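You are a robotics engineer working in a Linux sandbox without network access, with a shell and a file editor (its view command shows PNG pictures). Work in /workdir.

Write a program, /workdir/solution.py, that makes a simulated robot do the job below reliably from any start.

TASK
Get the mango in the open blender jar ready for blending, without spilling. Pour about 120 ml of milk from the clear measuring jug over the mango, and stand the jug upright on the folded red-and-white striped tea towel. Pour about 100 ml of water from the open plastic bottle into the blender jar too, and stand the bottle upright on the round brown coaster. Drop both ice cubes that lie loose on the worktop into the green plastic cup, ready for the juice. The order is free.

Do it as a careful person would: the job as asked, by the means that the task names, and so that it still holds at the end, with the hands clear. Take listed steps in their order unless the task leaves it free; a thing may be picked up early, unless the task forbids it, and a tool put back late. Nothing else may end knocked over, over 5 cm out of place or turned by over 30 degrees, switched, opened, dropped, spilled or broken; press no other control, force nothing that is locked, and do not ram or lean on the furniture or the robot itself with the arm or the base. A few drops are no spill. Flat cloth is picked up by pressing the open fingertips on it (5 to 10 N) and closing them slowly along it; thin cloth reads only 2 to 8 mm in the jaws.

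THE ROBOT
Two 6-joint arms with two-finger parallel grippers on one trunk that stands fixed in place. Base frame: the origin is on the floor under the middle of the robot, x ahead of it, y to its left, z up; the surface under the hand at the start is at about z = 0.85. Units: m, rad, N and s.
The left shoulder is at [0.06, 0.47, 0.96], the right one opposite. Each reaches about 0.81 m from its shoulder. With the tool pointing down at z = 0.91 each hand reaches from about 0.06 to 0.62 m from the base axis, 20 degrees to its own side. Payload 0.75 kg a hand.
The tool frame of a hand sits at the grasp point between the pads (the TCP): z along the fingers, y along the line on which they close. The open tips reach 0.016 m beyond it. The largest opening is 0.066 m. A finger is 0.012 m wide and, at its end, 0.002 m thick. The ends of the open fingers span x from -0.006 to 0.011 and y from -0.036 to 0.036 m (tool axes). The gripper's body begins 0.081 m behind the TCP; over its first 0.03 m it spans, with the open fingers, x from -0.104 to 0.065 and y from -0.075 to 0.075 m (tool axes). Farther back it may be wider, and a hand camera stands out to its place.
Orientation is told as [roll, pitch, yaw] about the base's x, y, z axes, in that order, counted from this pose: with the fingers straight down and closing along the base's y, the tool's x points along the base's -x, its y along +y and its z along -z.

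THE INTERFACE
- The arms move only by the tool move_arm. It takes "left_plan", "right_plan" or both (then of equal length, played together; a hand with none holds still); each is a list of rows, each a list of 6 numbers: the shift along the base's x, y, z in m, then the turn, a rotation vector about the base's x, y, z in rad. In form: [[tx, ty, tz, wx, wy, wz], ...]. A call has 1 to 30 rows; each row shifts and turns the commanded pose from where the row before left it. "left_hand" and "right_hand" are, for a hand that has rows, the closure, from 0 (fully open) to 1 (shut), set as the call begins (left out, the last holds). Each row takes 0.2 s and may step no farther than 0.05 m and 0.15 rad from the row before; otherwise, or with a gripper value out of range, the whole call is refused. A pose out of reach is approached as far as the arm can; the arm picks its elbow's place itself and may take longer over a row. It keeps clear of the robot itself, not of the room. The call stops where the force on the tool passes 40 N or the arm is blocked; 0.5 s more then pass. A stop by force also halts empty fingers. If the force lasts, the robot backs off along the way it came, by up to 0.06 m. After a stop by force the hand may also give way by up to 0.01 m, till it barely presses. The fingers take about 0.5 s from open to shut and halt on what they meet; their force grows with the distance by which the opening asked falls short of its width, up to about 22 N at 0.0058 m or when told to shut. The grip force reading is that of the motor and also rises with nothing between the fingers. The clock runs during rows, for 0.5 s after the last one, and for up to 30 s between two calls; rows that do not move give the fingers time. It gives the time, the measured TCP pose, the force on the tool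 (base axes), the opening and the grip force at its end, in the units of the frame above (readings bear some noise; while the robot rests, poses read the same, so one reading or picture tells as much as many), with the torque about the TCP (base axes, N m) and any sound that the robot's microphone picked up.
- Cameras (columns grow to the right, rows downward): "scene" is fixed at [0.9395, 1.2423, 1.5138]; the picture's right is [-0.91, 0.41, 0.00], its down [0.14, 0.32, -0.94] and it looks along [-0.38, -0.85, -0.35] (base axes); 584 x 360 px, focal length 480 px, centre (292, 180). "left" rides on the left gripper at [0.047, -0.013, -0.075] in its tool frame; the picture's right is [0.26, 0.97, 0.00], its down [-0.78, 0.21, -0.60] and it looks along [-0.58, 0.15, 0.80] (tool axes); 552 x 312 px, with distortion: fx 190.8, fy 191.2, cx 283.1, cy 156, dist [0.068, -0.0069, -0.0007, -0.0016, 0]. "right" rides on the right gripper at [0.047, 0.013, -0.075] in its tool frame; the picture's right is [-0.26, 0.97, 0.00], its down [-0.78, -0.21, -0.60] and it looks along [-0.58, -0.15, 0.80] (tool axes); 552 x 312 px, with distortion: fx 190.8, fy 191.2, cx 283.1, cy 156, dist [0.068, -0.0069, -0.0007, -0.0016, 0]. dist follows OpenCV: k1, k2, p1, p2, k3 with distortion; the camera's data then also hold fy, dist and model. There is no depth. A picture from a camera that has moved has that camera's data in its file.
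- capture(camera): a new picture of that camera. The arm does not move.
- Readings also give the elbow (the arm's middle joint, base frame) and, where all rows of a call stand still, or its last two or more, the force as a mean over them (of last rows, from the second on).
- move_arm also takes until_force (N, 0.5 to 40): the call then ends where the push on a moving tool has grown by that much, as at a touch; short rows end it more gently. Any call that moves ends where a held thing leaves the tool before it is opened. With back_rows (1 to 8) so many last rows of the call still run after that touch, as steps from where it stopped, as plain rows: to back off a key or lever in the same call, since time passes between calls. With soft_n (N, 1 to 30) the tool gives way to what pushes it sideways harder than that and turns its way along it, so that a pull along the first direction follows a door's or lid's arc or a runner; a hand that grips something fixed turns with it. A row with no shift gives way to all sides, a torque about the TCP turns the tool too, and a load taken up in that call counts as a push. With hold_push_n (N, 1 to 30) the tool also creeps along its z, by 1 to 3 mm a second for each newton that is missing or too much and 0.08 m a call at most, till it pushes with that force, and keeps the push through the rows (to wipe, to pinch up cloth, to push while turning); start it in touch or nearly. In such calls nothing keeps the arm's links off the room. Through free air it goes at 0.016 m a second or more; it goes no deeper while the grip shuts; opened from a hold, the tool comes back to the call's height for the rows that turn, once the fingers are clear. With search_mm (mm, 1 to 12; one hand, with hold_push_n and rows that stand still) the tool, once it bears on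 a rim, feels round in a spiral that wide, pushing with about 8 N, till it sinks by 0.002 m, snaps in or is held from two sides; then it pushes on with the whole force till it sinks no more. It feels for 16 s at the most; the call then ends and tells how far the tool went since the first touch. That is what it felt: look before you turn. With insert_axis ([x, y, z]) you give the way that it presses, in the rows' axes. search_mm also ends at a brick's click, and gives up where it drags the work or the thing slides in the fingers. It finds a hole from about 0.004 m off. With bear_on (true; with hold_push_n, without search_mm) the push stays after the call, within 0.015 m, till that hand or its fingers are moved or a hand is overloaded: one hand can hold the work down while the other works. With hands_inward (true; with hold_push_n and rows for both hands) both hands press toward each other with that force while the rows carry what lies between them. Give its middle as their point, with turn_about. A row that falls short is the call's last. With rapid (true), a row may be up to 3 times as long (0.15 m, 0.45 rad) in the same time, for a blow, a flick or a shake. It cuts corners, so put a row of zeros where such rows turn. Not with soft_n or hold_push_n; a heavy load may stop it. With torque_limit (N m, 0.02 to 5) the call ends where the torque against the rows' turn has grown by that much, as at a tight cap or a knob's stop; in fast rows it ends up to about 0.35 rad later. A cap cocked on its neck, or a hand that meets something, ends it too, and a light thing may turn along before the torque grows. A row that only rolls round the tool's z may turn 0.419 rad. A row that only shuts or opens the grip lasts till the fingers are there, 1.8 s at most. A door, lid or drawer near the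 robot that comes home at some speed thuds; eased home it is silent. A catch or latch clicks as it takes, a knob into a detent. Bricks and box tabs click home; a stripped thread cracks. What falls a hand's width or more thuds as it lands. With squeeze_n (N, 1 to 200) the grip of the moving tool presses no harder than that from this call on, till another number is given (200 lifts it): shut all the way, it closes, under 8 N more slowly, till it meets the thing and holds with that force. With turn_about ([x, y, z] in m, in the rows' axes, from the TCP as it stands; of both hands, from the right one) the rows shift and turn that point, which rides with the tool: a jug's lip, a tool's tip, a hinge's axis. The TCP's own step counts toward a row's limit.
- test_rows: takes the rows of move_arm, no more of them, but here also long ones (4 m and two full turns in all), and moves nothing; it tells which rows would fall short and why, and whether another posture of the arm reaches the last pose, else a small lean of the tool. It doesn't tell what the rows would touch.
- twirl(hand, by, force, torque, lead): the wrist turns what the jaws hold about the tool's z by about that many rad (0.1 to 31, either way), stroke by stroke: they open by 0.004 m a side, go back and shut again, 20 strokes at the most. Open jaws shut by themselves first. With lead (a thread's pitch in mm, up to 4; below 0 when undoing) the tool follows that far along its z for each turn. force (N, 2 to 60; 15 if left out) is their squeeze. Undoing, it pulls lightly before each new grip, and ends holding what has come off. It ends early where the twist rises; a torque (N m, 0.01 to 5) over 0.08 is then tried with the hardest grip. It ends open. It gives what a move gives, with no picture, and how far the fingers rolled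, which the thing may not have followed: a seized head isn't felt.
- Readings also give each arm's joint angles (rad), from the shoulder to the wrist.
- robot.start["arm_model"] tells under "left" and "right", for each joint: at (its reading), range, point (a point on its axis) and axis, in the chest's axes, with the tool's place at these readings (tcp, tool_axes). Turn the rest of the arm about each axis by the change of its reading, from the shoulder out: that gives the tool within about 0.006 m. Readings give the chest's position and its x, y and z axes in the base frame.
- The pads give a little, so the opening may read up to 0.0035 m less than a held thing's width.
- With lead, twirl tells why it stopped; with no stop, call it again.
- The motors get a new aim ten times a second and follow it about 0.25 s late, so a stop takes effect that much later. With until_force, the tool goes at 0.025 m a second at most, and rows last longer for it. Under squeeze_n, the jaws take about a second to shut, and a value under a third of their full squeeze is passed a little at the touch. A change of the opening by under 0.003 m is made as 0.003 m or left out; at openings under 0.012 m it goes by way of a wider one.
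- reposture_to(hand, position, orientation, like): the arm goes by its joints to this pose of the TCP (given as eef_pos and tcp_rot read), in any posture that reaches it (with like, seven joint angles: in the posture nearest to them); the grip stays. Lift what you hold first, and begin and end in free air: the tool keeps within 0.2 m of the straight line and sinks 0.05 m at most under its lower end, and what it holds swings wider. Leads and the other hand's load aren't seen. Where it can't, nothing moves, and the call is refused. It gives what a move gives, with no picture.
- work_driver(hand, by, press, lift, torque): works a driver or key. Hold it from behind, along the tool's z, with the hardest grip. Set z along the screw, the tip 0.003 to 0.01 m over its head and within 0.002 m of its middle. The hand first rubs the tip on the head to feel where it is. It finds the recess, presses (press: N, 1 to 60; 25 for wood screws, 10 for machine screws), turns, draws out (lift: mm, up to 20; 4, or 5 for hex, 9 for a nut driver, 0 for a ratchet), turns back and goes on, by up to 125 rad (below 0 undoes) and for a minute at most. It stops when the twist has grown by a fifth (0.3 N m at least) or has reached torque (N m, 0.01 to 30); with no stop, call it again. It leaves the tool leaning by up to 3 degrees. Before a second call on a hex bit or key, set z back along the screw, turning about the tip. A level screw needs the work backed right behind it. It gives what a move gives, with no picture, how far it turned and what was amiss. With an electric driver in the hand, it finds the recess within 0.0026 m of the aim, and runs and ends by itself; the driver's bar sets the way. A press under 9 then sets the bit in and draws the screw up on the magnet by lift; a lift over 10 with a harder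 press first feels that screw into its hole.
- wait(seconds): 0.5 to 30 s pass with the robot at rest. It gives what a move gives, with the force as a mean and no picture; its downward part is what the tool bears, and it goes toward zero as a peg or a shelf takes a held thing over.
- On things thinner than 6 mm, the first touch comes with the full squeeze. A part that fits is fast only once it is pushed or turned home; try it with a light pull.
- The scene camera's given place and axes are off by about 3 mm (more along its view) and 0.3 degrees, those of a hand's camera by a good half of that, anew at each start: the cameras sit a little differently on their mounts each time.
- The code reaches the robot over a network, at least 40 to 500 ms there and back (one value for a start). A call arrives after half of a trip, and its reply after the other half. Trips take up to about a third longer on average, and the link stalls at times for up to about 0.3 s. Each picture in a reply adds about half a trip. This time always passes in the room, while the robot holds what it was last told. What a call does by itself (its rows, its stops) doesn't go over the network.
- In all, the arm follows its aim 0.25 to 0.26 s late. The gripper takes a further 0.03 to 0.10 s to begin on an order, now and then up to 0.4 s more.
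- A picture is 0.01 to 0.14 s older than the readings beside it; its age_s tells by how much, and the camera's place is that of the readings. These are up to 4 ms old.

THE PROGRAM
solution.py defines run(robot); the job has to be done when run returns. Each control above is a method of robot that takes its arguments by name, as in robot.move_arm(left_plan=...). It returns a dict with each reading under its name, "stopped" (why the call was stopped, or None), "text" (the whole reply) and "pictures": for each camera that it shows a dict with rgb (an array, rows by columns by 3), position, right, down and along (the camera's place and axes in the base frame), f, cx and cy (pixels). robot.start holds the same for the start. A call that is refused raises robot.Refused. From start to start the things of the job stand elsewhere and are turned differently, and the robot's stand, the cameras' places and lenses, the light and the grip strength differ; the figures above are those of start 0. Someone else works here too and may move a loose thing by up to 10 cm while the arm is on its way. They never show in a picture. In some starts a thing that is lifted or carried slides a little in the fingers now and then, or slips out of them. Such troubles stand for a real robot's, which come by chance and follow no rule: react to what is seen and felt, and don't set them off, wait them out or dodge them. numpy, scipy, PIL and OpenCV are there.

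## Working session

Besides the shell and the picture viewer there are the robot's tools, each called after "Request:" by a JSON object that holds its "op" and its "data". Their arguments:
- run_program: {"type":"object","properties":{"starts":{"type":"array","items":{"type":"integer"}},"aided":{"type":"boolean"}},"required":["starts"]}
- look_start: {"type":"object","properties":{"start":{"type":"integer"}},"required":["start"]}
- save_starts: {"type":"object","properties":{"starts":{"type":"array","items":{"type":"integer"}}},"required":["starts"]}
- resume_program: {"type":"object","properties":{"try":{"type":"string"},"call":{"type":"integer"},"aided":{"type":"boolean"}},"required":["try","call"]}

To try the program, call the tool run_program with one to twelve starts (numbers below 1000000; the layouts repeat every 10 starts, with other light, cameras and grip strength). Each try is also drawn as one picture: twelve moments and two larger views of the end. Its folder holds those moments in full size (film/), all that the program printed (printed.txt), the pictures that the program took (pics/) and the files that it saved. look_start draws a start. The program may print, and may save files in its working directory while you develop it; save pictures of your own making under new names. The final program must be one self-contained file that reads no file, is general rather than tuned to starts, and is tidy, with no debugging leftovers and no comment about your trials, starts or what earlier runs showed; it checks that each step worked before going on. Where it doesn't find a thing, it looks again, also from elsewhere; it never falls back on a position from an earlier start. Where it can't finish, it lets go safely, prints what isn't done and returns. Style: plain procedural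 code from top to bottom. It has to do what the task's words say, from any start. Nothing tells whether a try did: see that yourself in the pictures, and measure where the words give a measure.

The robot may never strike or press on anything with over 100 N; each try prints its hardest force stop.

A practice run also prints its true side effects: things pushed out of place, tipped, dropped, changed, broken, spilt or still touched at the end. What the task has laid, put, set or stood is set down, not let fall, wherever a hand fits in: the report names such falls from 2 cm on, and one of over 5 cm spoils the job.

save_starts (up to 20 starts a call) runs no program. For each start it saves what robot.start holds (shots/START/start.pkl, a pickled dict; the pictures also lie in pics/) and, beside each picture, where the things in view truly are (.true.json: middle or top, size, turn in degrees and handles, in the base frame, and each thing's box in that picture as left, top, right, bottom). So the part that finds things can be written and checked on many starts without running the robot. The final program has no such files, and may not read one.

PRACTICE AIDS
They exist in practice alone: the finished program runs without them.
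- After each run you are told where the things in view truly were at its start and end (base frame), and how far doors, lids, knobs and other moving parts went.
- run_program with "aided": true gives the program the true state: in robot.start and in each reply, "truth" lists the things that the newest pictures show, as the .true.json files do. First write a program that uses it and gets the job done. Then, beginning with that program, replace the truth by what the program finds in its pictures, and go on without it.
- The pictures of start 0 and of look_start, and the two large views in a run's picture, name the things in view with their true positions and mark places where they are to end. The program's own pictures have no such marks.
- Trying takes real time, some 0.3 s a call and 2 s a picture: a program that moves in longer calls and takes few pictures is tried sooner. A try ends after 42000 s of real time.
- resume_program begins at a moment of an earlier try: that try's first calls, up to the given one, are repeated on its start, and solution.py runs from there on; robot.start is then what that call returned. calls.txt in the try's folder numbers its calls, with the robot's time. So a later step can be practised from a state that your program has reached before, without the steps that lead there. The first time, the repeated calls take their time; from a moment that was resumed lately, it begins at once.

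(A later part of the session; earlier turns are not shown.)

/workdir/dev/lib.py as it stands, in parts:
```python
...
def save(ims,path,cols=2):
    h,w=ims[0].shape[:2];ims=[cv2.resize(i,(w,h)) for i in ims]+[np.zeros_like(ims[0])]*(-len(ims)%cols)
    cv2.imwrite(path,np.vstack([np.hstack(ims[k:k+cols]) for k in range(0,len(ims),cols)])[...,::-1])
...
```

View /tmp/last039.png

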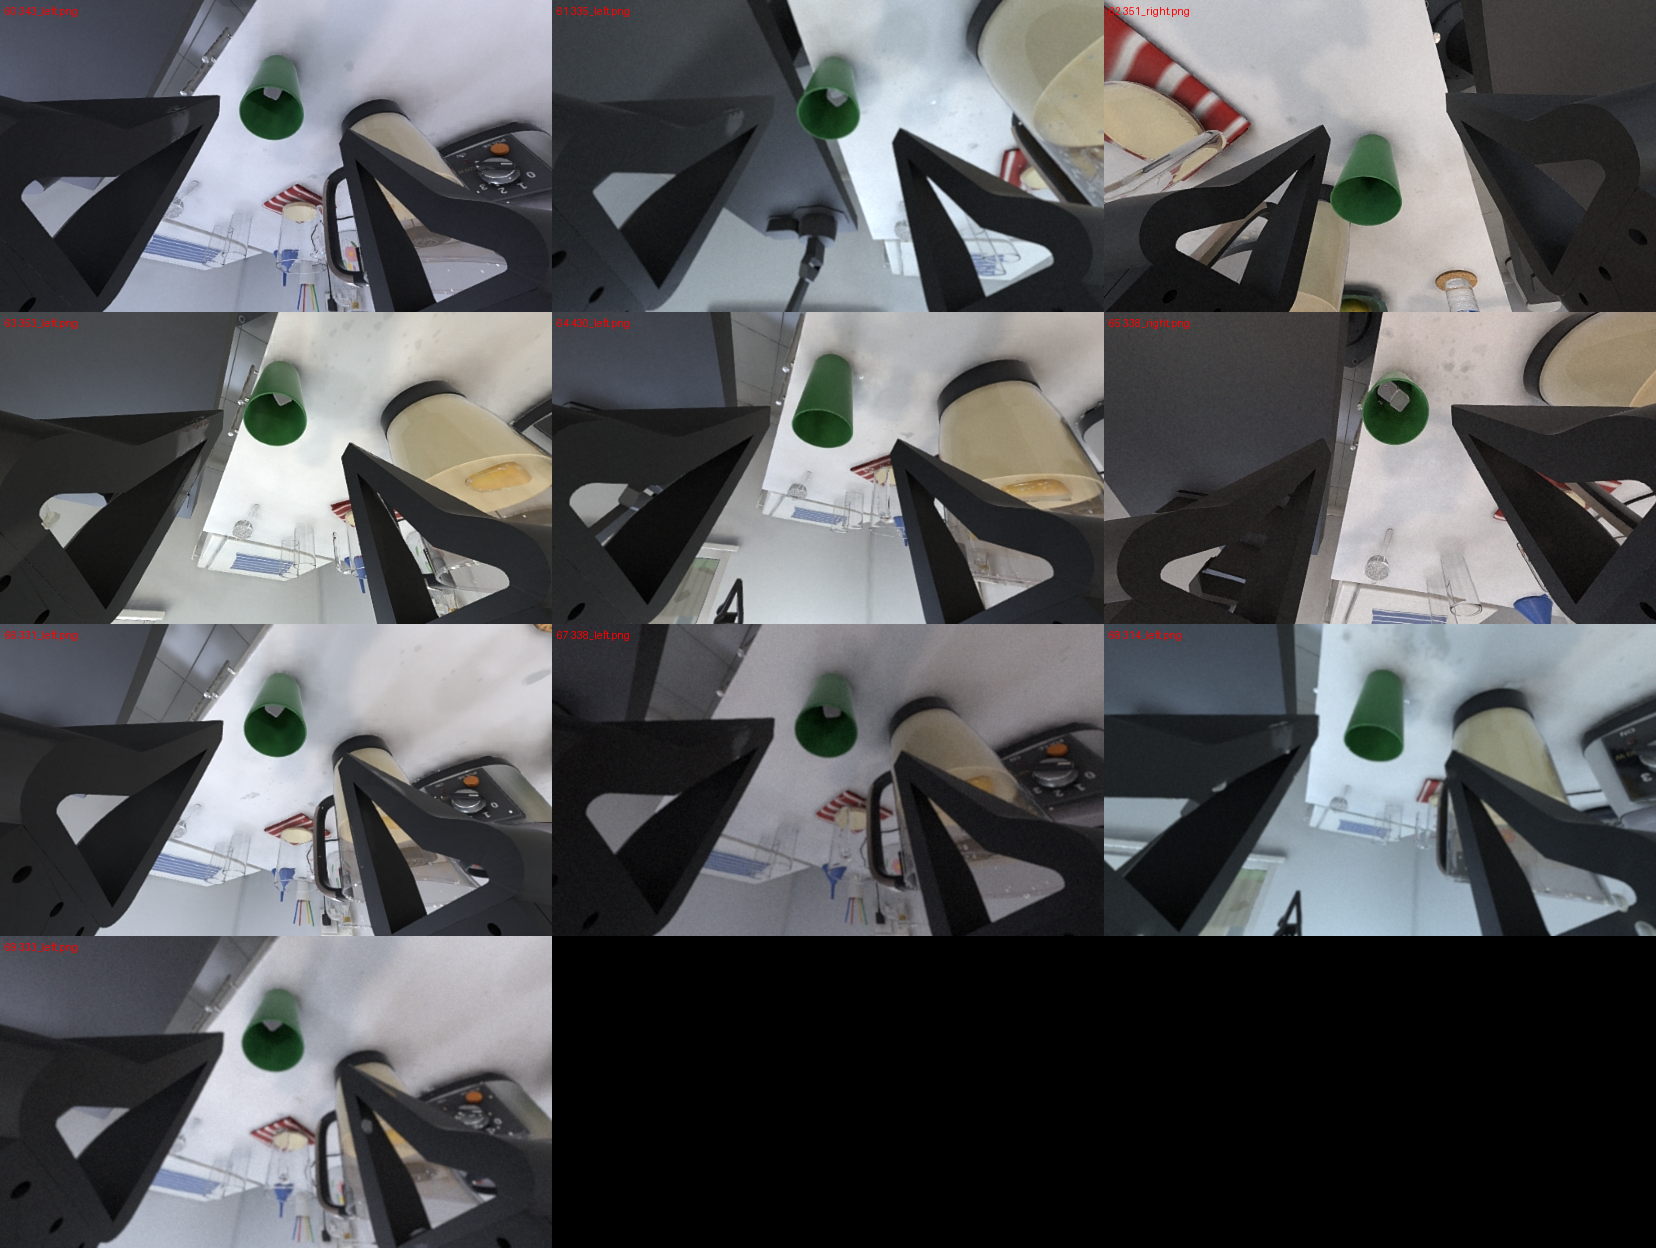

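```bash
cd /workdir && cat dev/src/70_skills.py dev/src/90_main.py
```

```text
# ---------------------------------------------------------------- looking round

# Postures in which either hand's camera shows the worktop from all sides, from well above all that stands on it.
SURVEY = np.array([[0.40, -0.45, 1.74, -0.03, 1.94, -0.31], [0.01, 0.14, 1.12, 0.16, 2.11, -1.34],
                   [0.48, 0.15, 1.17, -0.26, 1.43, -0.08], [0.51, -0.21, 1.29, 0.20, 1.75, 0.76],
                   [1.27, -0.14, 1.53, -0.26, 1.92, 0.70], [0.85, 0.20, 1.07, 0.11, 1.65, -0.43],
                   [1.15, 0.14, 0.94, 0.11, 1.79, 0.67], [1.17, 0.45, 0.73, 0.15, 1.49, 0.85]])
# Corners of boxes, counted from the jar, that are left to the other kitchen things: on the right and at the back.
CROWDED = np.array([[[-0.25, -1, 0], [1, -0.45, 0.05]],
                    [[-0.18, -1, 0], [-0.08, -0.38, 0.02]],
                    [[0.02, -1, 0], [1, -0.42, 0.13]],
                    [[0.075, -0.01, 0], [1, 1, 0.16]],
                    [[0.31, -1, 0], [1, 1, 0.3]]])
WORKTOP = np.array([0.47, 0, TABLE])


def go_home(robot, hand):
    goal = arms[hand]["home"] + arms[hand]["error"][:6]
    if np.abs(true_joints(hand) - goal).max() > 0.1:
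        travel(robot, hand, [{"path": [goal]}], "its rest")


def survey(robot):
    """Calibrates the arms and finds the things of the job, with a second round of pictures if one is missing."""
    views = [make_view(robot.start["pictures"][hand], hand) for hand in arms]
    names = ("jar", "cup", "coaster", "towel", "bottle", "jug")
    for offset in (0, [-0.12, 0, -0.05, 0, -0.1, 0.4]):
        for hand, arm in arms.items():
            for posture in SURVEY + offset:
                hop(robot, hand, posture + arm["error"][:6])
                views.append(look(robot, hand))
            hop(robot, hand, arm["home"] + arm["error"][:6])
        calibrate(views)
        things.clear()
        for name in names:
            fits = search(views, name, WORKTOP, (0.3, 0.6), 2)
            if fits and fits[0]["score"] > CONVINCING[name]:
                things[name] = fits[0]
        if len(things) == len(names):
            break
    if "jar" in things:
        things["jar"]["heading"] = handle_heading(views, things["jar"]["at"])
        keep_out[:] = things["jar"]["at"] + CROWDED
    if "jug" in things:
        things["jug"]["heading"] = spout_heading(views, things["jug"]["at"])[0]
    for found in search(views, "ice", WORKTOP - [0.08, 0, 0], (0.2, 0.45), 8):
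        if found["score"] > 0.6 * CONVINCING["ice"] and is_free("ice", found["at"]) and len(cubes()) < 2:
            note_cube(found)


def note_cube(found):
    things[next(name for name in map("ice cube {}".format, count(1)) if name not in things)] = found


def view_of(robot, hand, name, at=None, earlier=()):
    """Takes the hand to where it sees a thing well, or else a place where it may be, and gives the picture."""
    at = things[name]["at"] if at is None else at
    options = viewing_options(hand, kind_of(name), at, surroundings(hand, name), earlier)
    travel(robot, hand, choose(hand, options, surroundings(hand), OPEN, 0.035), f"a view of the {name}")
    return look(robot, hand)


def locate(robot, hand, name, with_spout=False):
    """Looks at a thing afresh, from more sides where one view leaves a doubt."""
    views, known = [], things[name]["at"]
    for _ in range(5):
        views.append(view_of(robot, hand, name, earlier=views))
        things[name]["at"] = known
        if recognise(views[-3:], name, with_spout):
            return
    raise Trouble(f"the {name} isn't found")


def finds_new_cube(robot, view, spot):
    """Whether a view shows a loose cube near this spot that wasn't known; a second view has to bear it out."""
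    for found in search([view], "ice", spot, (0.13, 0.13))[:2]:
        if found["score"] > CONVINCING["ice"]:
            found = fit([view_of(robot, view["hand"], "ice", found["at"], [view])], "ice", found["at"])
            if found["score"] > CONVINCING["ice"] and is_free("ice", found["at"]):
                note_cube(found)
                return True
    return False


def search_for_ice(robot):
    """Looks over the worktop from near by, part by part, till an ice cube shows."""
    for x, y in product((-0.16, 0), (0.1, 0.28, 0.46, -0.08, -0.26)):
        spot = WORKTOP + [x, y, 0]
        hand = nearer_hand(spot)
        go_home(robot, OTHER[hand])
        with suppress(Trouble):
            if finds_new_cube(robot, view_of(robot, hand, "ice", spot), spot):
                return
    raise Trouble("no ice cube is found")


# ---------------------------------------------------------------- taking and putting down

def grasps(hand, name):
    return choose(hand, grasp_options(name), surroundings(hand, name), HOLDS[kind_of(name)][0], -0.004)


def has_slid(robot, hand):
    """Whether a held bottle's label has left the place where the first look found it; its foot then hangs lower."""
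    load, (p, R) = arms[hand]["load"], tool_pose(hand)
    if load["name"] == "bottle" and not load["slid"]:
        label = label_print(look(robot, hand), p + R @ load["foot"], R @ load["axes"])
        first = load.setdefault("label", label[10:-3, 4:-4])
        if cv2.matchTemplate(label, first, cv2.TM_CCOEFF_NORMED).max() < 0.55:
            load["slid"] = True
            load["foot"] -= 0.03 * load["axes"][:, 2]
            load["skin"][:, :3] -= 0.03 * load["axes"][:, 2]
    return load["slid"]


def check_hold(robot, hand):
    if has_slid(robot, hand):
        raise Trouble("the bottle slid in the fingers")


def close_on(robot, hand, name, poses):
    """Brings the fingers round a thing and shuts them; tells whether they hold it well, and backs out if not."""
    opening, squeeze, least, greatest = HOLDS[kind_of(name)]
    grip(robot, hand, opening, rows=1)
    if pass_through(robot, hand, poses[1:]):
        grip(robot, hand, 0, rows=6, squeeze_n=squeeze)
        if least < arms[hand]["width"] < greatest:
            return True
        grip(robot, hand, opening)
    pass_through(robot, hand, poses[-2::-1])
    grip(robot, hand, OPEN)
    return False


def pick_up(robot, hand, name):
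    """Finds a thing, checks from close by that it is still there, grasps it and lifts it a little."""
    for _ in range(4):
        go_home(robot, OTHER[hand])
        locate(robot, hand, name, with_spout=name == "jug")
        planned, way = things[name]["at"], travel(robot, hand, grasps(hand, name), f"the {name}")
        settle(robot, hand, way["poses"][0], 0.005)
        view = view_of(robot, OTHER[hand], name) if name == "jug" else look(robot, hand)
        if not is_in_place(view, name, refine=view["hand"] == hand):
            go_home(robot, OTHER[hand])
            for q in way["back"]:
                hop(robot, hand, q)
        elif close_on(robot, hand, name, [(p + things[name]["at"] - planned, R) for p, R in way["poses"]]):
            set_load(hand, name, things[name]["at"], rot_z(things[name]["heading"]))
            check_hold(robot, hand)
            p, R = tool_pose(hand)
            pass_through(robot, hand, [(p + 0.05 * UP, R)])
            return check_hold(robot, hand)
    raise Trouble(f"the {name} can't be grasped")


def lower_to_touch(robot, hand, pose):
    """Lowers the load toward this pose in short steps, till something bears it.

    The arm also stands still while it takes up its joints' friction, so a halt counts only with a push beyond
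    that of sinking freely.
    """
    move(robot, hand, (pose[0] + 0.04 * UP, pose[1]), 0.01)
    heights, sinking = [tool_pose(hand)[0][2]], []
    while heights[-1] > pose[0][2] - 0.05 and len(heights) < 45:
        push = note(robot.move_arm(**{hand + "_plan": [[0, 0, -0.004, 0, 0, 0], [0.0] * 6]}))[hand + "_force"][2]
        heights.append(tool_pose(hand)[0][2])
        if len(heights) > 3 and heights[-4] - heights[-1] > 0.0105:
            sinking.append(push)
        elif heights[-2] - heights[-1] < 0.002 and push > (np.median(sinking) + 4 if sinking else 14):
            return True
    return False


def set_down(robot, hand, way):
    """Stands the held thing below where it hovers, lets go and draws the hand away."""
    load = arms[hand]["load"]
    settle(robot, hand, way["poses"][0])
    if not lower_to_touch(robot, hand, way["poses"][1]):
        pass_through(robot, hand, way["poses"][:1])
        raise Trouble(f"nothing bears the {load['name']}")
    grip(robot, hand, HOLDS[kind_of(load["name"])][0])
    p, R = tool_pose(hand)
    things[load["name"]].update(at=way["foot"], heading=heading_of(R @ load["axes"][:, 0]))
    arms[hand]["load"] = None
    for point, _ in way["poses"][2:]:
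        move(robot, hand, (point + p - way["poses"][1][0], R), 0.012)
    grip(robot, hand, OPEN)


def stand_on(robot, hand, mat):
    """Stands the held vessel on the middle of a mat, which the other hand watches."""
    watcher, load = OTHER[hand], arms[hand]["load"]
    for _ in range(4):
        go_home(robot, watcher)
        has_slid(robot, hand)
        options = standing_options(load, things[mat]["at"] + HEIGHT[mat] * UP)
        way = travel(robot, hand, choose(hand, options, surroundings(hand), load["width"]), f"the {mat}")
        if is_in_place(view_of(robot, watcher, mat), mat, refine=False):
            return set_down(robot, hand, way)
        locate(robot, watcher, mat)
    raise Trouble(f"the {mat} doesn't stay in its place")


def put_back(robot, hand):
    """Stands what the hand holds on the worktop, as near as can be to where it was taken from."""
    load = arms[hand]["load"]
    go_home(robot, OTHER[hand])
    options = [dict(option, cost=20 * np.linalg.norm(shift))
               for shift in grid([0, 0.05], [-0.05, 0, 0.05])
               for option in standing_options(load, things[load["name"]]["at"] + shift)]
    set_down(robot, hand, travel(robot, hand, choose(hand, options, surroundings(hand), load["width"]), "a free place"))


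def drop_in_cup(robot, hand):
    """Lets the held cube go in the cup's mouth."""
    load = arms[hand]["load"]
    for _ in range(4):
        go_home(robot, OTHER[hand])
        options = choose(hand, dropping_options(load), surroundings(hand, "cup"), load["width"])
        planned, way = things["cup"]["at"], travel(robot, hand, options, "the cup")
        if is_in_place(look(robot, hand), "cup"):
            poses = [(p + things["cup"]["at"] - planned, R) for p, R in way["poses"]]
            if not pass_through(robot, hand, poses[1:]):
                pass_through(robot, hand, poses[-2::-1])
                raise Trouble(f"the {hand} arm met something")
            arms[hand]["load"] = None
            del things[load["name"]]
            grip(robot, hand, load["width"] + 0.011)
            pass_through(robot, hand, poses[-2::-1])
            return grip(robot, hand, OPEN)
        locate(robot, OTHER[hand], "cup")
    raise Trouble("the cup doesn't stay in its place")


# ---------------------------------------------------------------- pouring

# For each vessel, in degrees: a tilt at which nothing runs yet, the steepest, the longest step; and the ml per degree.
TILTS = {"bottle": (68, 102, 2.0, 22), "jug": (46, 88, 3.5, 13)}


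def get_ready_to_pour(robot, hand):
    """Brings the vessel above the jar and the other hand to where it sees the level; gives the way to pour."""
    watcher, load = OTHER[hand], arms[hand]["load"]
    for _ in range(3):
        go_home(robot, watcher)
        for way in choose(hand, pouring_options(load), surroundings(hand), load["width"]):
            room = surroundings(watcher)
            room["balls"] = np.vstack([arm_balls(hand, q, load["width"])[0] for q in way["path"][::2]])
            places = choose(watcher, watching_options(watcher, room), room, OPEN, 0.02)
            if places and find_route(hand, way["path"][0]):
                break
        else:
            raise Trouble(f"there is no room to pour from the {load['name']}")
        travel(robot, hand, [way], "the jar")
        if is_in_place(view_of(robot, watcher, "jar"), "jar", refine=False):
            travel(robot, watcher, places, "a view of the level")
            if is_in_place(look(robot, watcher), "jar"):
                check_hold(robot, hand)
                return way
        locate(robot, watcher, "jar")
    raise Trouble("the jar doesn't stay in its place")


def tip(robot, hand, way, start, end, pace, rest=1):
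    """Tips the vessel from one tilt to another, by about pace degrees a row."""
    tilts = np.radians(start + (end - start) * eased(int(abs(end - start) / pace) + 2))
    poses = [pouring_pose(arms[hand]["load"], way["heading"], way["twist"], tilt) for tilt in tilts]
    if not follow(robot, hand, poses, rest):
        raise Trouble(f"the {hand} arm met something")


def read_jar(robot, hand, bias):
    """The ml on the jar's scale, as this hand sees them from a place where levels look too high by the bias."""
    return float(np.interp(jar_level(look(robot, hand)) - bias, *JAR_SCALE.T))


def pour(robot, hand, job, others):
    """Pours what is still missing of the job's amount and keeps count; others is what the other jobs have added."""
    watcher, way = OTHER[hand], get_ready_to_pour(robot, hand)
    tilt, steepest, longest, ml_per_degree = TILTS[job["vessel"]]
    height = jar_level(look(robot, watcher))
    bias = np.clip(height - np.interp(others + job["poured"], *JAR_SCALE.T[::-1]), -0.006, 0.006)
    zero = np.interp(height - bias, *JAR_SCALE.T) - job["poured"]
    now = 10
    try:
        while job["poured"] < job["amount"] - 6 and tilt < steepest:
            tip(robot, hand, way, now, tilt, 2.2)
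            now, then = tilt, 0.0
            check_hold(robot, hand)
            while tilt < steepest:
                before, job["poured"] = job["poured"], read_jar(robot, watcher, bias) - zero
                rate, then = max(job["poured"] - before, 0) / (arms[hand]["time"] - then), arms[hand]["time"]
                if job["poured"] + 1.8 * rate > job["amount"]:
                    break
                tilt += np.clip(0.55 * (job["amount"] + 8 - job["poured"] - 4 * rate) / ml_per_degree, 0, longest)
                tip(robot, hand, way, now, tilt, 0.7, rest=3)
                now = tilt
            tip(robot, hand, way, now, tilt - 9, 3, rest=8)
            now = tilt - 9
            job["poured"] = read_jar(robot, watcher, bias) - zero
    finally:
        if arms[hand]["load"]:
            tip(robot, hand, way, now, 10, 2.5)
    job["poured"] = read_jar(robot, watcher, bias) - zero
    job["tipped fully"] = tilt >= steepest


# ---------------------------------------------------------------- the job

def need(*names):
    for name in names:
        if name not in things:
            raise Trouble(f"the {name} isn't found")


def free_hands(robot, but=None):
    """Puts down what the hands still hold, except a thing of this kind, and opens them."""
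    for hand, arm in arms.items():
        if arm["load"] and kind_of(arm["load"]["name"]) != but:
            put_back(robot, hand)
        elif not arm["load"] and arm["width"] < OPEN - 0.003:
            grip(robot, hand, OPEN)


def is_poured(job):
    return job["poured"] > job["amount"] - 8


def serve(robot, job, others):
    """Pours from one vessel, stands it on its mat and checks how it stands."""
    vessel, mat = job["vessel"], job["mat"]
    free_hands(robot, but=vessel)
    need(vessel, mat, "jar")
    hand = job.setdefault("hand", nearer_hand((things[vessel]["at"] + things[mat]["at"]) / 2))
    to_pour = not (is_poured(job) or job["tipped fully"])
    if to_pour and arms[hand]["load"] and arms[hand]["load"]["slid"]:
        put_back(robot, hand)
    if not arms[hand]["load"]:
        pick_up(robot, hand, vessel)
    if to_pour:
        pour(robot, hand, job, others)
    stand_on(robot, hand, mat)
    go_home(robot, OTHER[hand])
    locate(robot, hand, vessel)
    if np.linalg.norm((things[vessel]["at"] - things[mat]["at"])[:2]) > FOOT[mat] - FOOT[vessel]:
        raise Trouble(f"the {vessel} stands off the middle of the {mat}")
    job["stood"] = True


def ice_effort(hand, name):
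    """How hard it is for this hand to take a cube and to reach the cup."""
    load = {"foot": np.zeros(3), "axes": np.eye(3)}
    ways = grasps(hand, name), choose(hand, dropping_options(load), surroundings(hand, "cup"), OPEN)
    return sum(options[0]["cost"] if options else 99 for options in ways)


def fetch_ice(robot, loose):
    """Takes one of so many loose cubes to the cup, and checks that it hasn't landed beside it."""
    free_hands(robot, but="ice")
    need("cup")
    hand = next((hand for hand in arms if arms[hand]["load"]), None)
    if hand is None:
        if not cubes():
            search_for_ice(robot)
        hand, name = min(product(arms, cubes()), key=lambda pair: ice_effort(*pair))
        go_home(robot, OTHER[hand])
        locate(robot, hand, "cup")
        try:
            pick_up(robot, hand, name)
        finally:
            if name not in held():  # A cube that got away is searched for afresh.
                del things[name]
    drop_in_cup(robot, hand)
    with suppress(Trouble):
        finds_new_cube(robot, view_of(robot, hand, "cup"), things["cup"]["at"])
    if len(cubes()) >= loose:
        raise Trouble("the ice cube missed the cup")


def withdraw(robot):
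    """Empties the hands and takes them to their rest, the higher one first."""
    free_hands(robot)
    for hand in sorted(arms, key=lambda hand: -tool_pose(hand)[0][2]):
        go_home(robot, hand)


def persist(robot, step, *arguments):
    """Tries a step up to six times and tells whether it worked."""
    for _ in range(6):
        try:
            step(robot, *arguments)
            return True
        except (Trouble, robot.Refused) as trouble:
            print(f"Trouble: {trouble}.")
    return False


def run(robot):
    for hand in arms:
        set_up_arm(robot.start, hand)
    jobs = [{"liquid": "water", "amount": 100, "vessel": "bottle", "mat": "coaster"},
            {"liquid": "milk", "amount": 120, "vessel": "jug", "mat": "towel"}]
    undone, in_jar = [], 0.0
    persist(robot, survey)
    for job in jobs:
        job.update({"poured": 0.0, "tipped fully": False, "stood": False})
        persist(robot, serve, job, in_jar)
        in_jar += job["poured"]
        print(f"Poured {job['poured']:.0f} ml of {job['liquid']}.")
        if not is_poured(job):
            undone.append(f"pouring {job['amount']} ml of {job['liquid']}")
        if not job["stood"]:
            undone.append(f"standing the {job['vessel']} on the {job['mat']}")
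    loose = 2
    for _ in range(2):
        loose -= persist(robot, fetch_ice, loose)
    if loose:
        undone.append(f"dropping {loose} of the ice cubes into the cup")
    if not persist(robot, withdraw):
        undone.append("taking the hands clear")
    print("Not done: " + "; ".join(undone) + "." if undone else "Done.")
```

```bash
cd /workdir && python3 - <<'E'
import glob,os
from PIL import Image, ImageDraw
W,H=552,312
P=[p for p in sorted(glob.glob('runs/039_start64/pics/*.png')) if int(os.path.basename(p)[:3])>=260]
print(len(P))
for n,Q in enumerate((P[:12],P[-12:])):
    im=Image.new('RGB',(W*3,H*4))
    for k,f in enumerate(Q):
        p=Image.open(f).convert('RGB')
        d=ImageDraw.Draw(p); d.text((5,5),os.path.basename(f),fill=(255,0,0))
        im.paste(p,((k%3)*W,(k//3)*H))
    im.save(f'/tmp/s64_{n}.png')
E
cat dev/src/40_see.py
```

```text
48
# ---------------------------------------------------------------- finding things in pictures

def solid(*rings):
    return np.vstack([ring(radius, height, 36) for height, radius in rings])


def box(length, width, low, high):
    return np.array(list(product((-length / 2, length / 2), (-width / 2, width / 2), (low, high))))


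# What each thing looks like: convex parts, each with its colour and the height up to which its outline counts.
LOOKS = {"coaster": [("cork", solid((0.001, 0.05), (0.006, 0.05)), 1)],
         "towel": [("red", box(0.146, 0.158, 0.004, 0.014), 1)],
         "cup": [("green", solid(*CUP), 1)],
         "jar": [("cream", solid((0.034, 0.047), (0.105, 0.053)), 0.09),
                 ("black", solid((0, 0.049), (0.033, 0.049)), 0.03)],
         "jug": [("milk", solid((0.004, 0.049), (0.025, 0.05)), 0.012),
                 ("line", solid((0.145, 0.0608)), 1)],
         "bottle": [("blue", solid((0.196, 0.0155), (0.2, 0.0155)), 1),
                    ("blue", solid((0.057, 0.032), (0.1, 0.032)), 0.06)],
         "ice": [("icy", box(0.0225, 0.0225, 0, 0.0225), 1)]}
CONVINCING = {"coaster": 0.25, "towel": 0.15, "cup": 0.25, "jar": 0.25, "jug": 0.2, "bottle": 0.15, "ice": 0.4}
# Rows of level and added ml for the jar; the mango takes up part of the room below 0.15 m.
JAR_SCALE = np.array([[0.092, -94], [0.112, 0], [0.1265, 68], [0.141, 152], [0.148, 197], [0.2, 690]])


def ramp(values, low, high):
    return np.clip((values - low) / (high - low), 0, 1)


def colours(view):
    """How much each pixel looks like each colour, judged against the white worktop; NaN under the fingers."""
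    if "colours" not in view:
        rgb = np.log(cv2.GaussianBlur(view["rgb"].astype(np.float32), (0, 0), 0.6) + 4)
        dim, bright = np.percentile(rgb[..., 2], [60, 92])
        rgb -= np.median(rgb[(rgb[..., 2] >= dim) & (rgb[..., 2] <= bright)], axis=0)
        red, blue, light = rgb[..., 0] - rgb[..., 1], rgb[..., 2] - rgb[..., 1], rgb[..., 1]
        pale = ndimage.binary_erosion((np.hypot(red, blue) < 0.11) & (light > -0.4), iterations=2)
        maps = {
            "cork": ramp(red, 0.07, 0.19) * ramp(red, 0.45, 0.33) * ramp(blue, -0.12, -0.28) * ramp(blue, -0.7, -0.5),
            "red": ndimage.grey_closing(ramp(red, 0.15, 0.45) * ramp(blue, -0.35, -0.2), 9),
            "green": ramp(red, -0.1, -0.4) * ramp(blue, -0.1, -0.35),
            "cream": ramp(blue, -0.04, -0.14) * ramp(red, 0.18, 0.12) * ramp(red, -0.1, -0.03) * ramp(light, -1, -0.7),
            "black": ramp(light, -0.5, -1.1) * ramp(np.hypot(red, blue), 0.35, 0.2),
            "blue": ramp(blue - red, 0.06, 0.28) * ramp(blue, 0, 0.08),
            "icy": np.where(pale, 24 * (blue - red) - 10 * light, np.float32(np.nan)),
            "line": ramp(ndimage.black_tophat(light, 7), 0.02, 0.2),
            "mark": ramp(ndimage.white_tophat(cv2.GaussianBlur(red, (0, 0), 0.6), 7), 0.01, 0.06),
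            "light": light}
        maps["milk"] = maps["cream"] - 0.6 * maps["red"]  # A thin layer is nearly white, but it still hides the towel.
        covered = ndimage.binary_dilation(arms[view["hand"]]["fingers"], iterations=4)
        view["colours"] = {name: np.where(covered, np.float32(np.nan), m) for name, m in maps.items()}
    return view["colours"]


def sample(view, image, points):
    """The image's values where this table of points shows; NaN outside it."""
    pixels = project(view, points).astype(np.float32)
    return cv2.remap(image, pixels[..., 0], pixels[..., 1], cv2.INTER_LINEAR, borderValue=(np.nan,) * 4)


def outline(eye, body):
    """Points along a convex body's outline as this eye sees it, and the outward direction at each."""
    ahead = unit(body.mean(0) - eye)
    across = unit(np.cross(ahead, [0.6, 0.48, 0.64]))
    flat = (body - eye) @ np.c_[across, np.cross(ahead, across)] / ((body - eye) @ ahead)[:, None]
    corners = cv2.convexHull(flat.astype(np.float32), returnPoints=False).ravel()
    loop = body[np.r_[corners, corners[0]]]
    length = np.r_[0, np.linalg.norm(np.diff(loop, axis=0), axis=1).cumsum()]
    points = np.array([np.interp(np.linspace(0, length[-1], 48, endpoint=False), length, c) for c in loop.T]).T
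    return points, unit(np.cross(np.roll(points, -1, 0) - np.roll(points, 1, 0), points - eye))


def edge_strength(kind, values):
    """How fully a colour ends at an outline, from its values at six depths across it, the innermost first."""
    if kind != "ice":
        return np.nan_to_num(values[:, :3].max(1) - values[:, 3:].max(1)).mean(1)
    # Ice is faint. Unlike a shadow or a stain, it has a sharp edge, and that has to show nearly all round.
    step = values[:, 1:3].max(1) - values[:, 3:5].max(1) - 2 * np.abs(values[:, 4] - values[:, 5])
    return np.sort(np.nan_to_num(np.clip(step, -1, 1)))[:, 8:32].mean(1)


def likeness(views, kind, at, heading, shifts, reach):
    """For each shift of the thing, how well its outline fits the views; a perfect fit gives about 1."""
    distances, total = np.array([np.linalg.norm(view["t"] - at) for view in views]), np.zeros(len(shifts))
    depths = np.array([-1, -0.65, -0.3, 0.3, 0.65, 1])[:, None, None]
    for colour, body, top in LOOKS[kind]:
        strength, shown = 0, 0
        for view, distance in zip(views, distances):
            points, out = outline(view["t"], at + body @ rot_z(heading).T)
            across = points + (max(reach, 0.026 * distance) if kind == "ice" else reach) * depths * out
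            across = across[:, points[:, 2] < at[2] + top]
            if across.size:
                values = sample(view, colours(view)[colour], across.reshape(-1, 3) + shifts[:, None])
                strength += edge_strength(kind, values.reshape(len(shifts), 6, -1)) / distance ** 2
                shown += np.isfinite(sample(view, colours(view)["light"], across)).mean() / distance ** 2
        total += strength / max(shown, 0.7 / distances.min() ** 2)
    return total / len(LOOKS[kind])


def grid(xs, ys):
    return np.array(list(product(xs, ys, [0.0])))


def in_view(views, point):
    """The seven nearest of the views that show this point."""
    showing = [v for v in views if (np.abs(project(v, point) - v["K"][:2, 2]) < v["K"][:2, 2] + 10).all()]
    return sorted(showing, key=lambda v: np.linalg.norm(v["t"] - point))[:7]


def spout_heading(views, at):
    """Where the jug's spout points, by its rim's bulge, its handle's bend and its red marks; and how clear that is."""
    headings, beside = np.radians(np.arange(360))[:, None], np.radians(np.arange(-16, 17, 4))
    marks = np.array([0.036, 0.067, 0.095, 0.121])
    signs = [("line", 1, beside, 0.0585 + 0.0125 * np.exp(-(beside / 0.345) ** 2), 0.145),
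             ("line", -1, beside, 0.0585, 0.145),
             ("line", 1, np.pi + beside / 3, 0.09, 0.135),
             ("mark", 1, 1.66, np.interp(marks, *JUG.T), marks),
             ("mark", -1, 1.66, np.interp(marks, *JUG.T), marks - 0.014)]
    score = 0
    for colour, sign, angle, radius, height in signs:
        x, y = radius * np.cos(headings + angle), radius * np.sin(headings + angle)
        points = at + np.stack(np.broadcast_arrays(x, y, height), -1)
        values = np.array([sample(view, colours(view)[colour], points) for view in views])
        weights = np.isfinite(values) / np.array([np.linalg.norm(view["t"] - at) for view in views])[:, None, None] ** 2
        usual = np.nansum(values * weights) / (weights.sum() + 1e-6)
        score += sign * (np.nansum((values - usual) * weights, 0) / (weights.sum(0) + 3)).mean(1)
    score = ndimage.gaussian_filter1d(score, 1.5, mode="wrap")
    best = score.argmax()
    return headings[best, 0], score[best] - np.roll(score, -best)[20:-20].max()


def handle_heading(views, at):
    """Where the jar's dark handle points."""
    points = at + np.array([ring(0.099, height, 180) for height in np.linspace(0.11, 0.2, 6)])
    light = np.array([sample(view, colours(view)["light"], points) for view in views])
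    darkness = np.nansum(ramp(light, -0.2, -0.8), (0, 1)) / (np.isfinite(light).sum((0, 1)) + 6)
    return np.radians(2 * darkness.argmax())


def best_near(views, kind, at, heading, step, swing, steps=4):
    """The best fit among shifts by so many steps and, for a thing with corners, turns by some swings."""
    views = in_view(views, at + LOOKS[kind][0][1].mean(0))
    if not views:
        return {"at": at, "heading": heading, "score": 0.0}
    shifts = step * grid(*[range(-steps, steps + 1)] * 2)
    headings = heading + swing * np.array({"towel": range(-2, 4), "ice": range(-1, 2)}.get(kind, [0]))
    scores = np.array([likeness(views, kind, at, h, shifts, 0.0015 + step) for h in headings])
    i, j = np.unravel_index(scores.argmax(), scores.shape)
    return {"at": at + shifts[j], "heading": headings[i], "score": scores[i, j]}


def fit(views, kind, at):
    """Shifts and turns the thing, in ever finer steps, to where it best fits the views."""
    found, scale = {"at": at, "heading": 0.0}, {"ice": 0.6, "towel": 2}.get(kind, 1)
    for step, swing in ((0.005, 0.52), (0.002, 0.26), (0.001, 0.13), (0.0005, 0.06)):
        found = best_near(views, kind, found["at"], found["heading"], step * scale, swing)
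    return best_near(views, kind, found["at"], found["heading"], 0.0035, 0, steps=0)


def search(views, name, middle, span, most=3):
    """Fits of a thing that stands in sight on a free place within these spans of the middle, the best first."""
    kind, room = kind_of(name), surroundings(views[-1]["hand"], name)
    step = min(FOOT[kind] / 3.5, 0.01)
    tiles = middle + grid(*[np.arange(4 * step - s, s + 4 * step, 9 * step) for s in span])
    rough = sorted((best_near(views, kind, at, 0.0, step, 0.52) for at in tiles), key=lambda f: -f["score"])
    places = (f["at"] for f in rough if is_free(name, f["at"]) and is_in_sight(views, kind, f["at"], room))
    fits = [fit(views, kind, at) for at in islice(places, most)]
    return sorted((f for f in fits if is_free(name, f["at"])), key=lambda f: -f["score"])


def is_free(name, at):
    """Whether a thing could stand at this place, which no other thing takes up."""
    others = [n for n in things if n not in (name, *held()) and abs(things[n]["at"][2] - at[2]) < 0.002]
    return (all(np.linalg.norm(at - things[n]["at"]) > FOOT[kind_of(n)] + FOOT[kind_of(name)] - 0.006 for n in others)
            and not any(((at + 0.01 * UP > low) & (at < high)).all() for low, high in keep_out))


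def is_hidden(eye, targets, room):
    """Whether something stands between the eye and any of these points."""
    c, posts = np.vstack([np.linspace(eye, target, 25) for target in targets]), room["posts"]
    in_post = (cdist(c[:, :2], posts[:, :2]) < posts[:, 2]) & (c[:, 2:] < posts[:, 3])
    return in_post.any() or (cdist(c, room["balls"][:, :3]) < room["balls"][:, 3] + 0.01).any()


def is_in_sight(views, kind, at, room):
    return not all(is_hidden(view["t"], [at + HEIGHT[kind] * UP], room) for view in views)


def sighting(views, name):
    """The best convincing fit of a thing that may have been moved, or None. Its last place counts for more."""
    at, kind = things[name]["at"], kind_of(name)
    fits = [f for f in [fit(views, kind, at)] + search(views, name, at, (0.14, 0.14)) if f["score"] > CONVINCING[kind]]
    for found in fits:
        found["moved"] = np.linalg.norm(found["at"] - at) > max(0.015, 0.3 * FOOT[kind])
    return max(fits, key=lambda f: f["score"] * (1 if f["moved"] else 1.3), default=None)


def is_in_place(view, name, refine=True):
    """Whether the view shows the thing where it was last seen; if it shows it elsewhere, that is noted."""
    found = sighting([view], name)
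    if found and (refine or found["moved"]):
        things[name]["at"] = found["at"]
    return bool(found) and not found["moved"]


def recognise(views, name, with_spout=False):
    """Notes where the views show a thing, and tells whether that is sure."""
    thing, found = things[name], sighting(views, name)
    if not found:
        return False
    sure = len(views) > 1 or not found["moved"]
    if with_spout:
        found["heading"], clearness = spout_heading(views, found["at"])
        sure = sure and clearness > 0.3 and (len(views) > 1 or abs(wrap(found["heading"] - thing["heading"])) < 0.1)
    elif name in ("jar", "jug"):
        found["heading"] = thing["heading"]
    thing.update(found)
    return sure


def jar_level(view):
    """How high the liquid stands in the jar, read off its edge on the near wall."""
    at, heights = things["jar"]["at"], np.arange(0.08, 0.2, 0.00025)
    around = np.array([level(heading_of(view["t"] - at) + a) for a in np.linspace(-0.6, 0.6, 41)])
    points = at + (np.interp(heights, *JAR.T)[:, None, None] - 0.003) * around + heights[:, None, None] * UP
    wall = sample(view, cv2.cvtColor(view["rgb"].astype(np.float32) / 255, cv2.COLOR_RGB2Lab), points)
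    wall = ndimage.gaussian_filter(np.nan_to_num(wall), (1, 1, 0))
    change = np.median(np.linalg.norm(wall[24:] - ndimage.uniform_filter1d(wall, 24, axis=0)[:-24], axis=2), axis=1)
    edges = np.flatnonzero(change[40:] > max(0.25 * change[40:].max(), 3.5 * np.median(change[:40]), 2.5))
    if len(edges) == 0:
        raise Trouble("the level in the jar can't be seen")
    near = slice(edges[0] + 32, edges[0] + 50)
    rise = np.maximum.accumulate(change[near])
    return np.interp(rise[-1] / 2, rise, heights[24:][near])


def label_print(view, foot, axes):
    """The blue print on the near side of a bottle with this foot and these axes, unrolled with a row to a mm."""
    around = np.array([level(heading_of((view["t"] - foot) @ axes) + a) for a in np.linspace(-0.7, 0.7, 45)])
    points = foot + (FOOT["bottle"] * around + np.arange(0.04, 0.105, 0.001)[:, None, None] * UP) @ axes.T
    wall = sample(view, np.log(cv2.GaussianBlur(view["rgb"].astype(np.float32), (0, 0), 1.5) + 4), points)
    return np.nan_to_num(ramp(wall[..., 2] - wall[..., 0], 0.25, 0.6))


def known_heights(views, points, seen):
    """The coaster's height for features that lie on it, NaN for all others."""
    on_cork = np.zeros(len(points))
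    for k, view in enumerate(views):
        rows = seen[seen[:, 0] == k]
        if len(rows):
            rays = np.c_[rows[:, 2:], np.ones(len(rows))] @ view["R"].T
            on_cork[rows[:, 1].astype(int)] += sample(view, colours(view)["cork"], view["t"] + rays[None])[0] > 0.7
    return np.where((on_cork >= 2) & (np.abs(points[:, 2] - TABLE) < 0.025), TABLE + HEIGHT["coaster"], np.nan)
```

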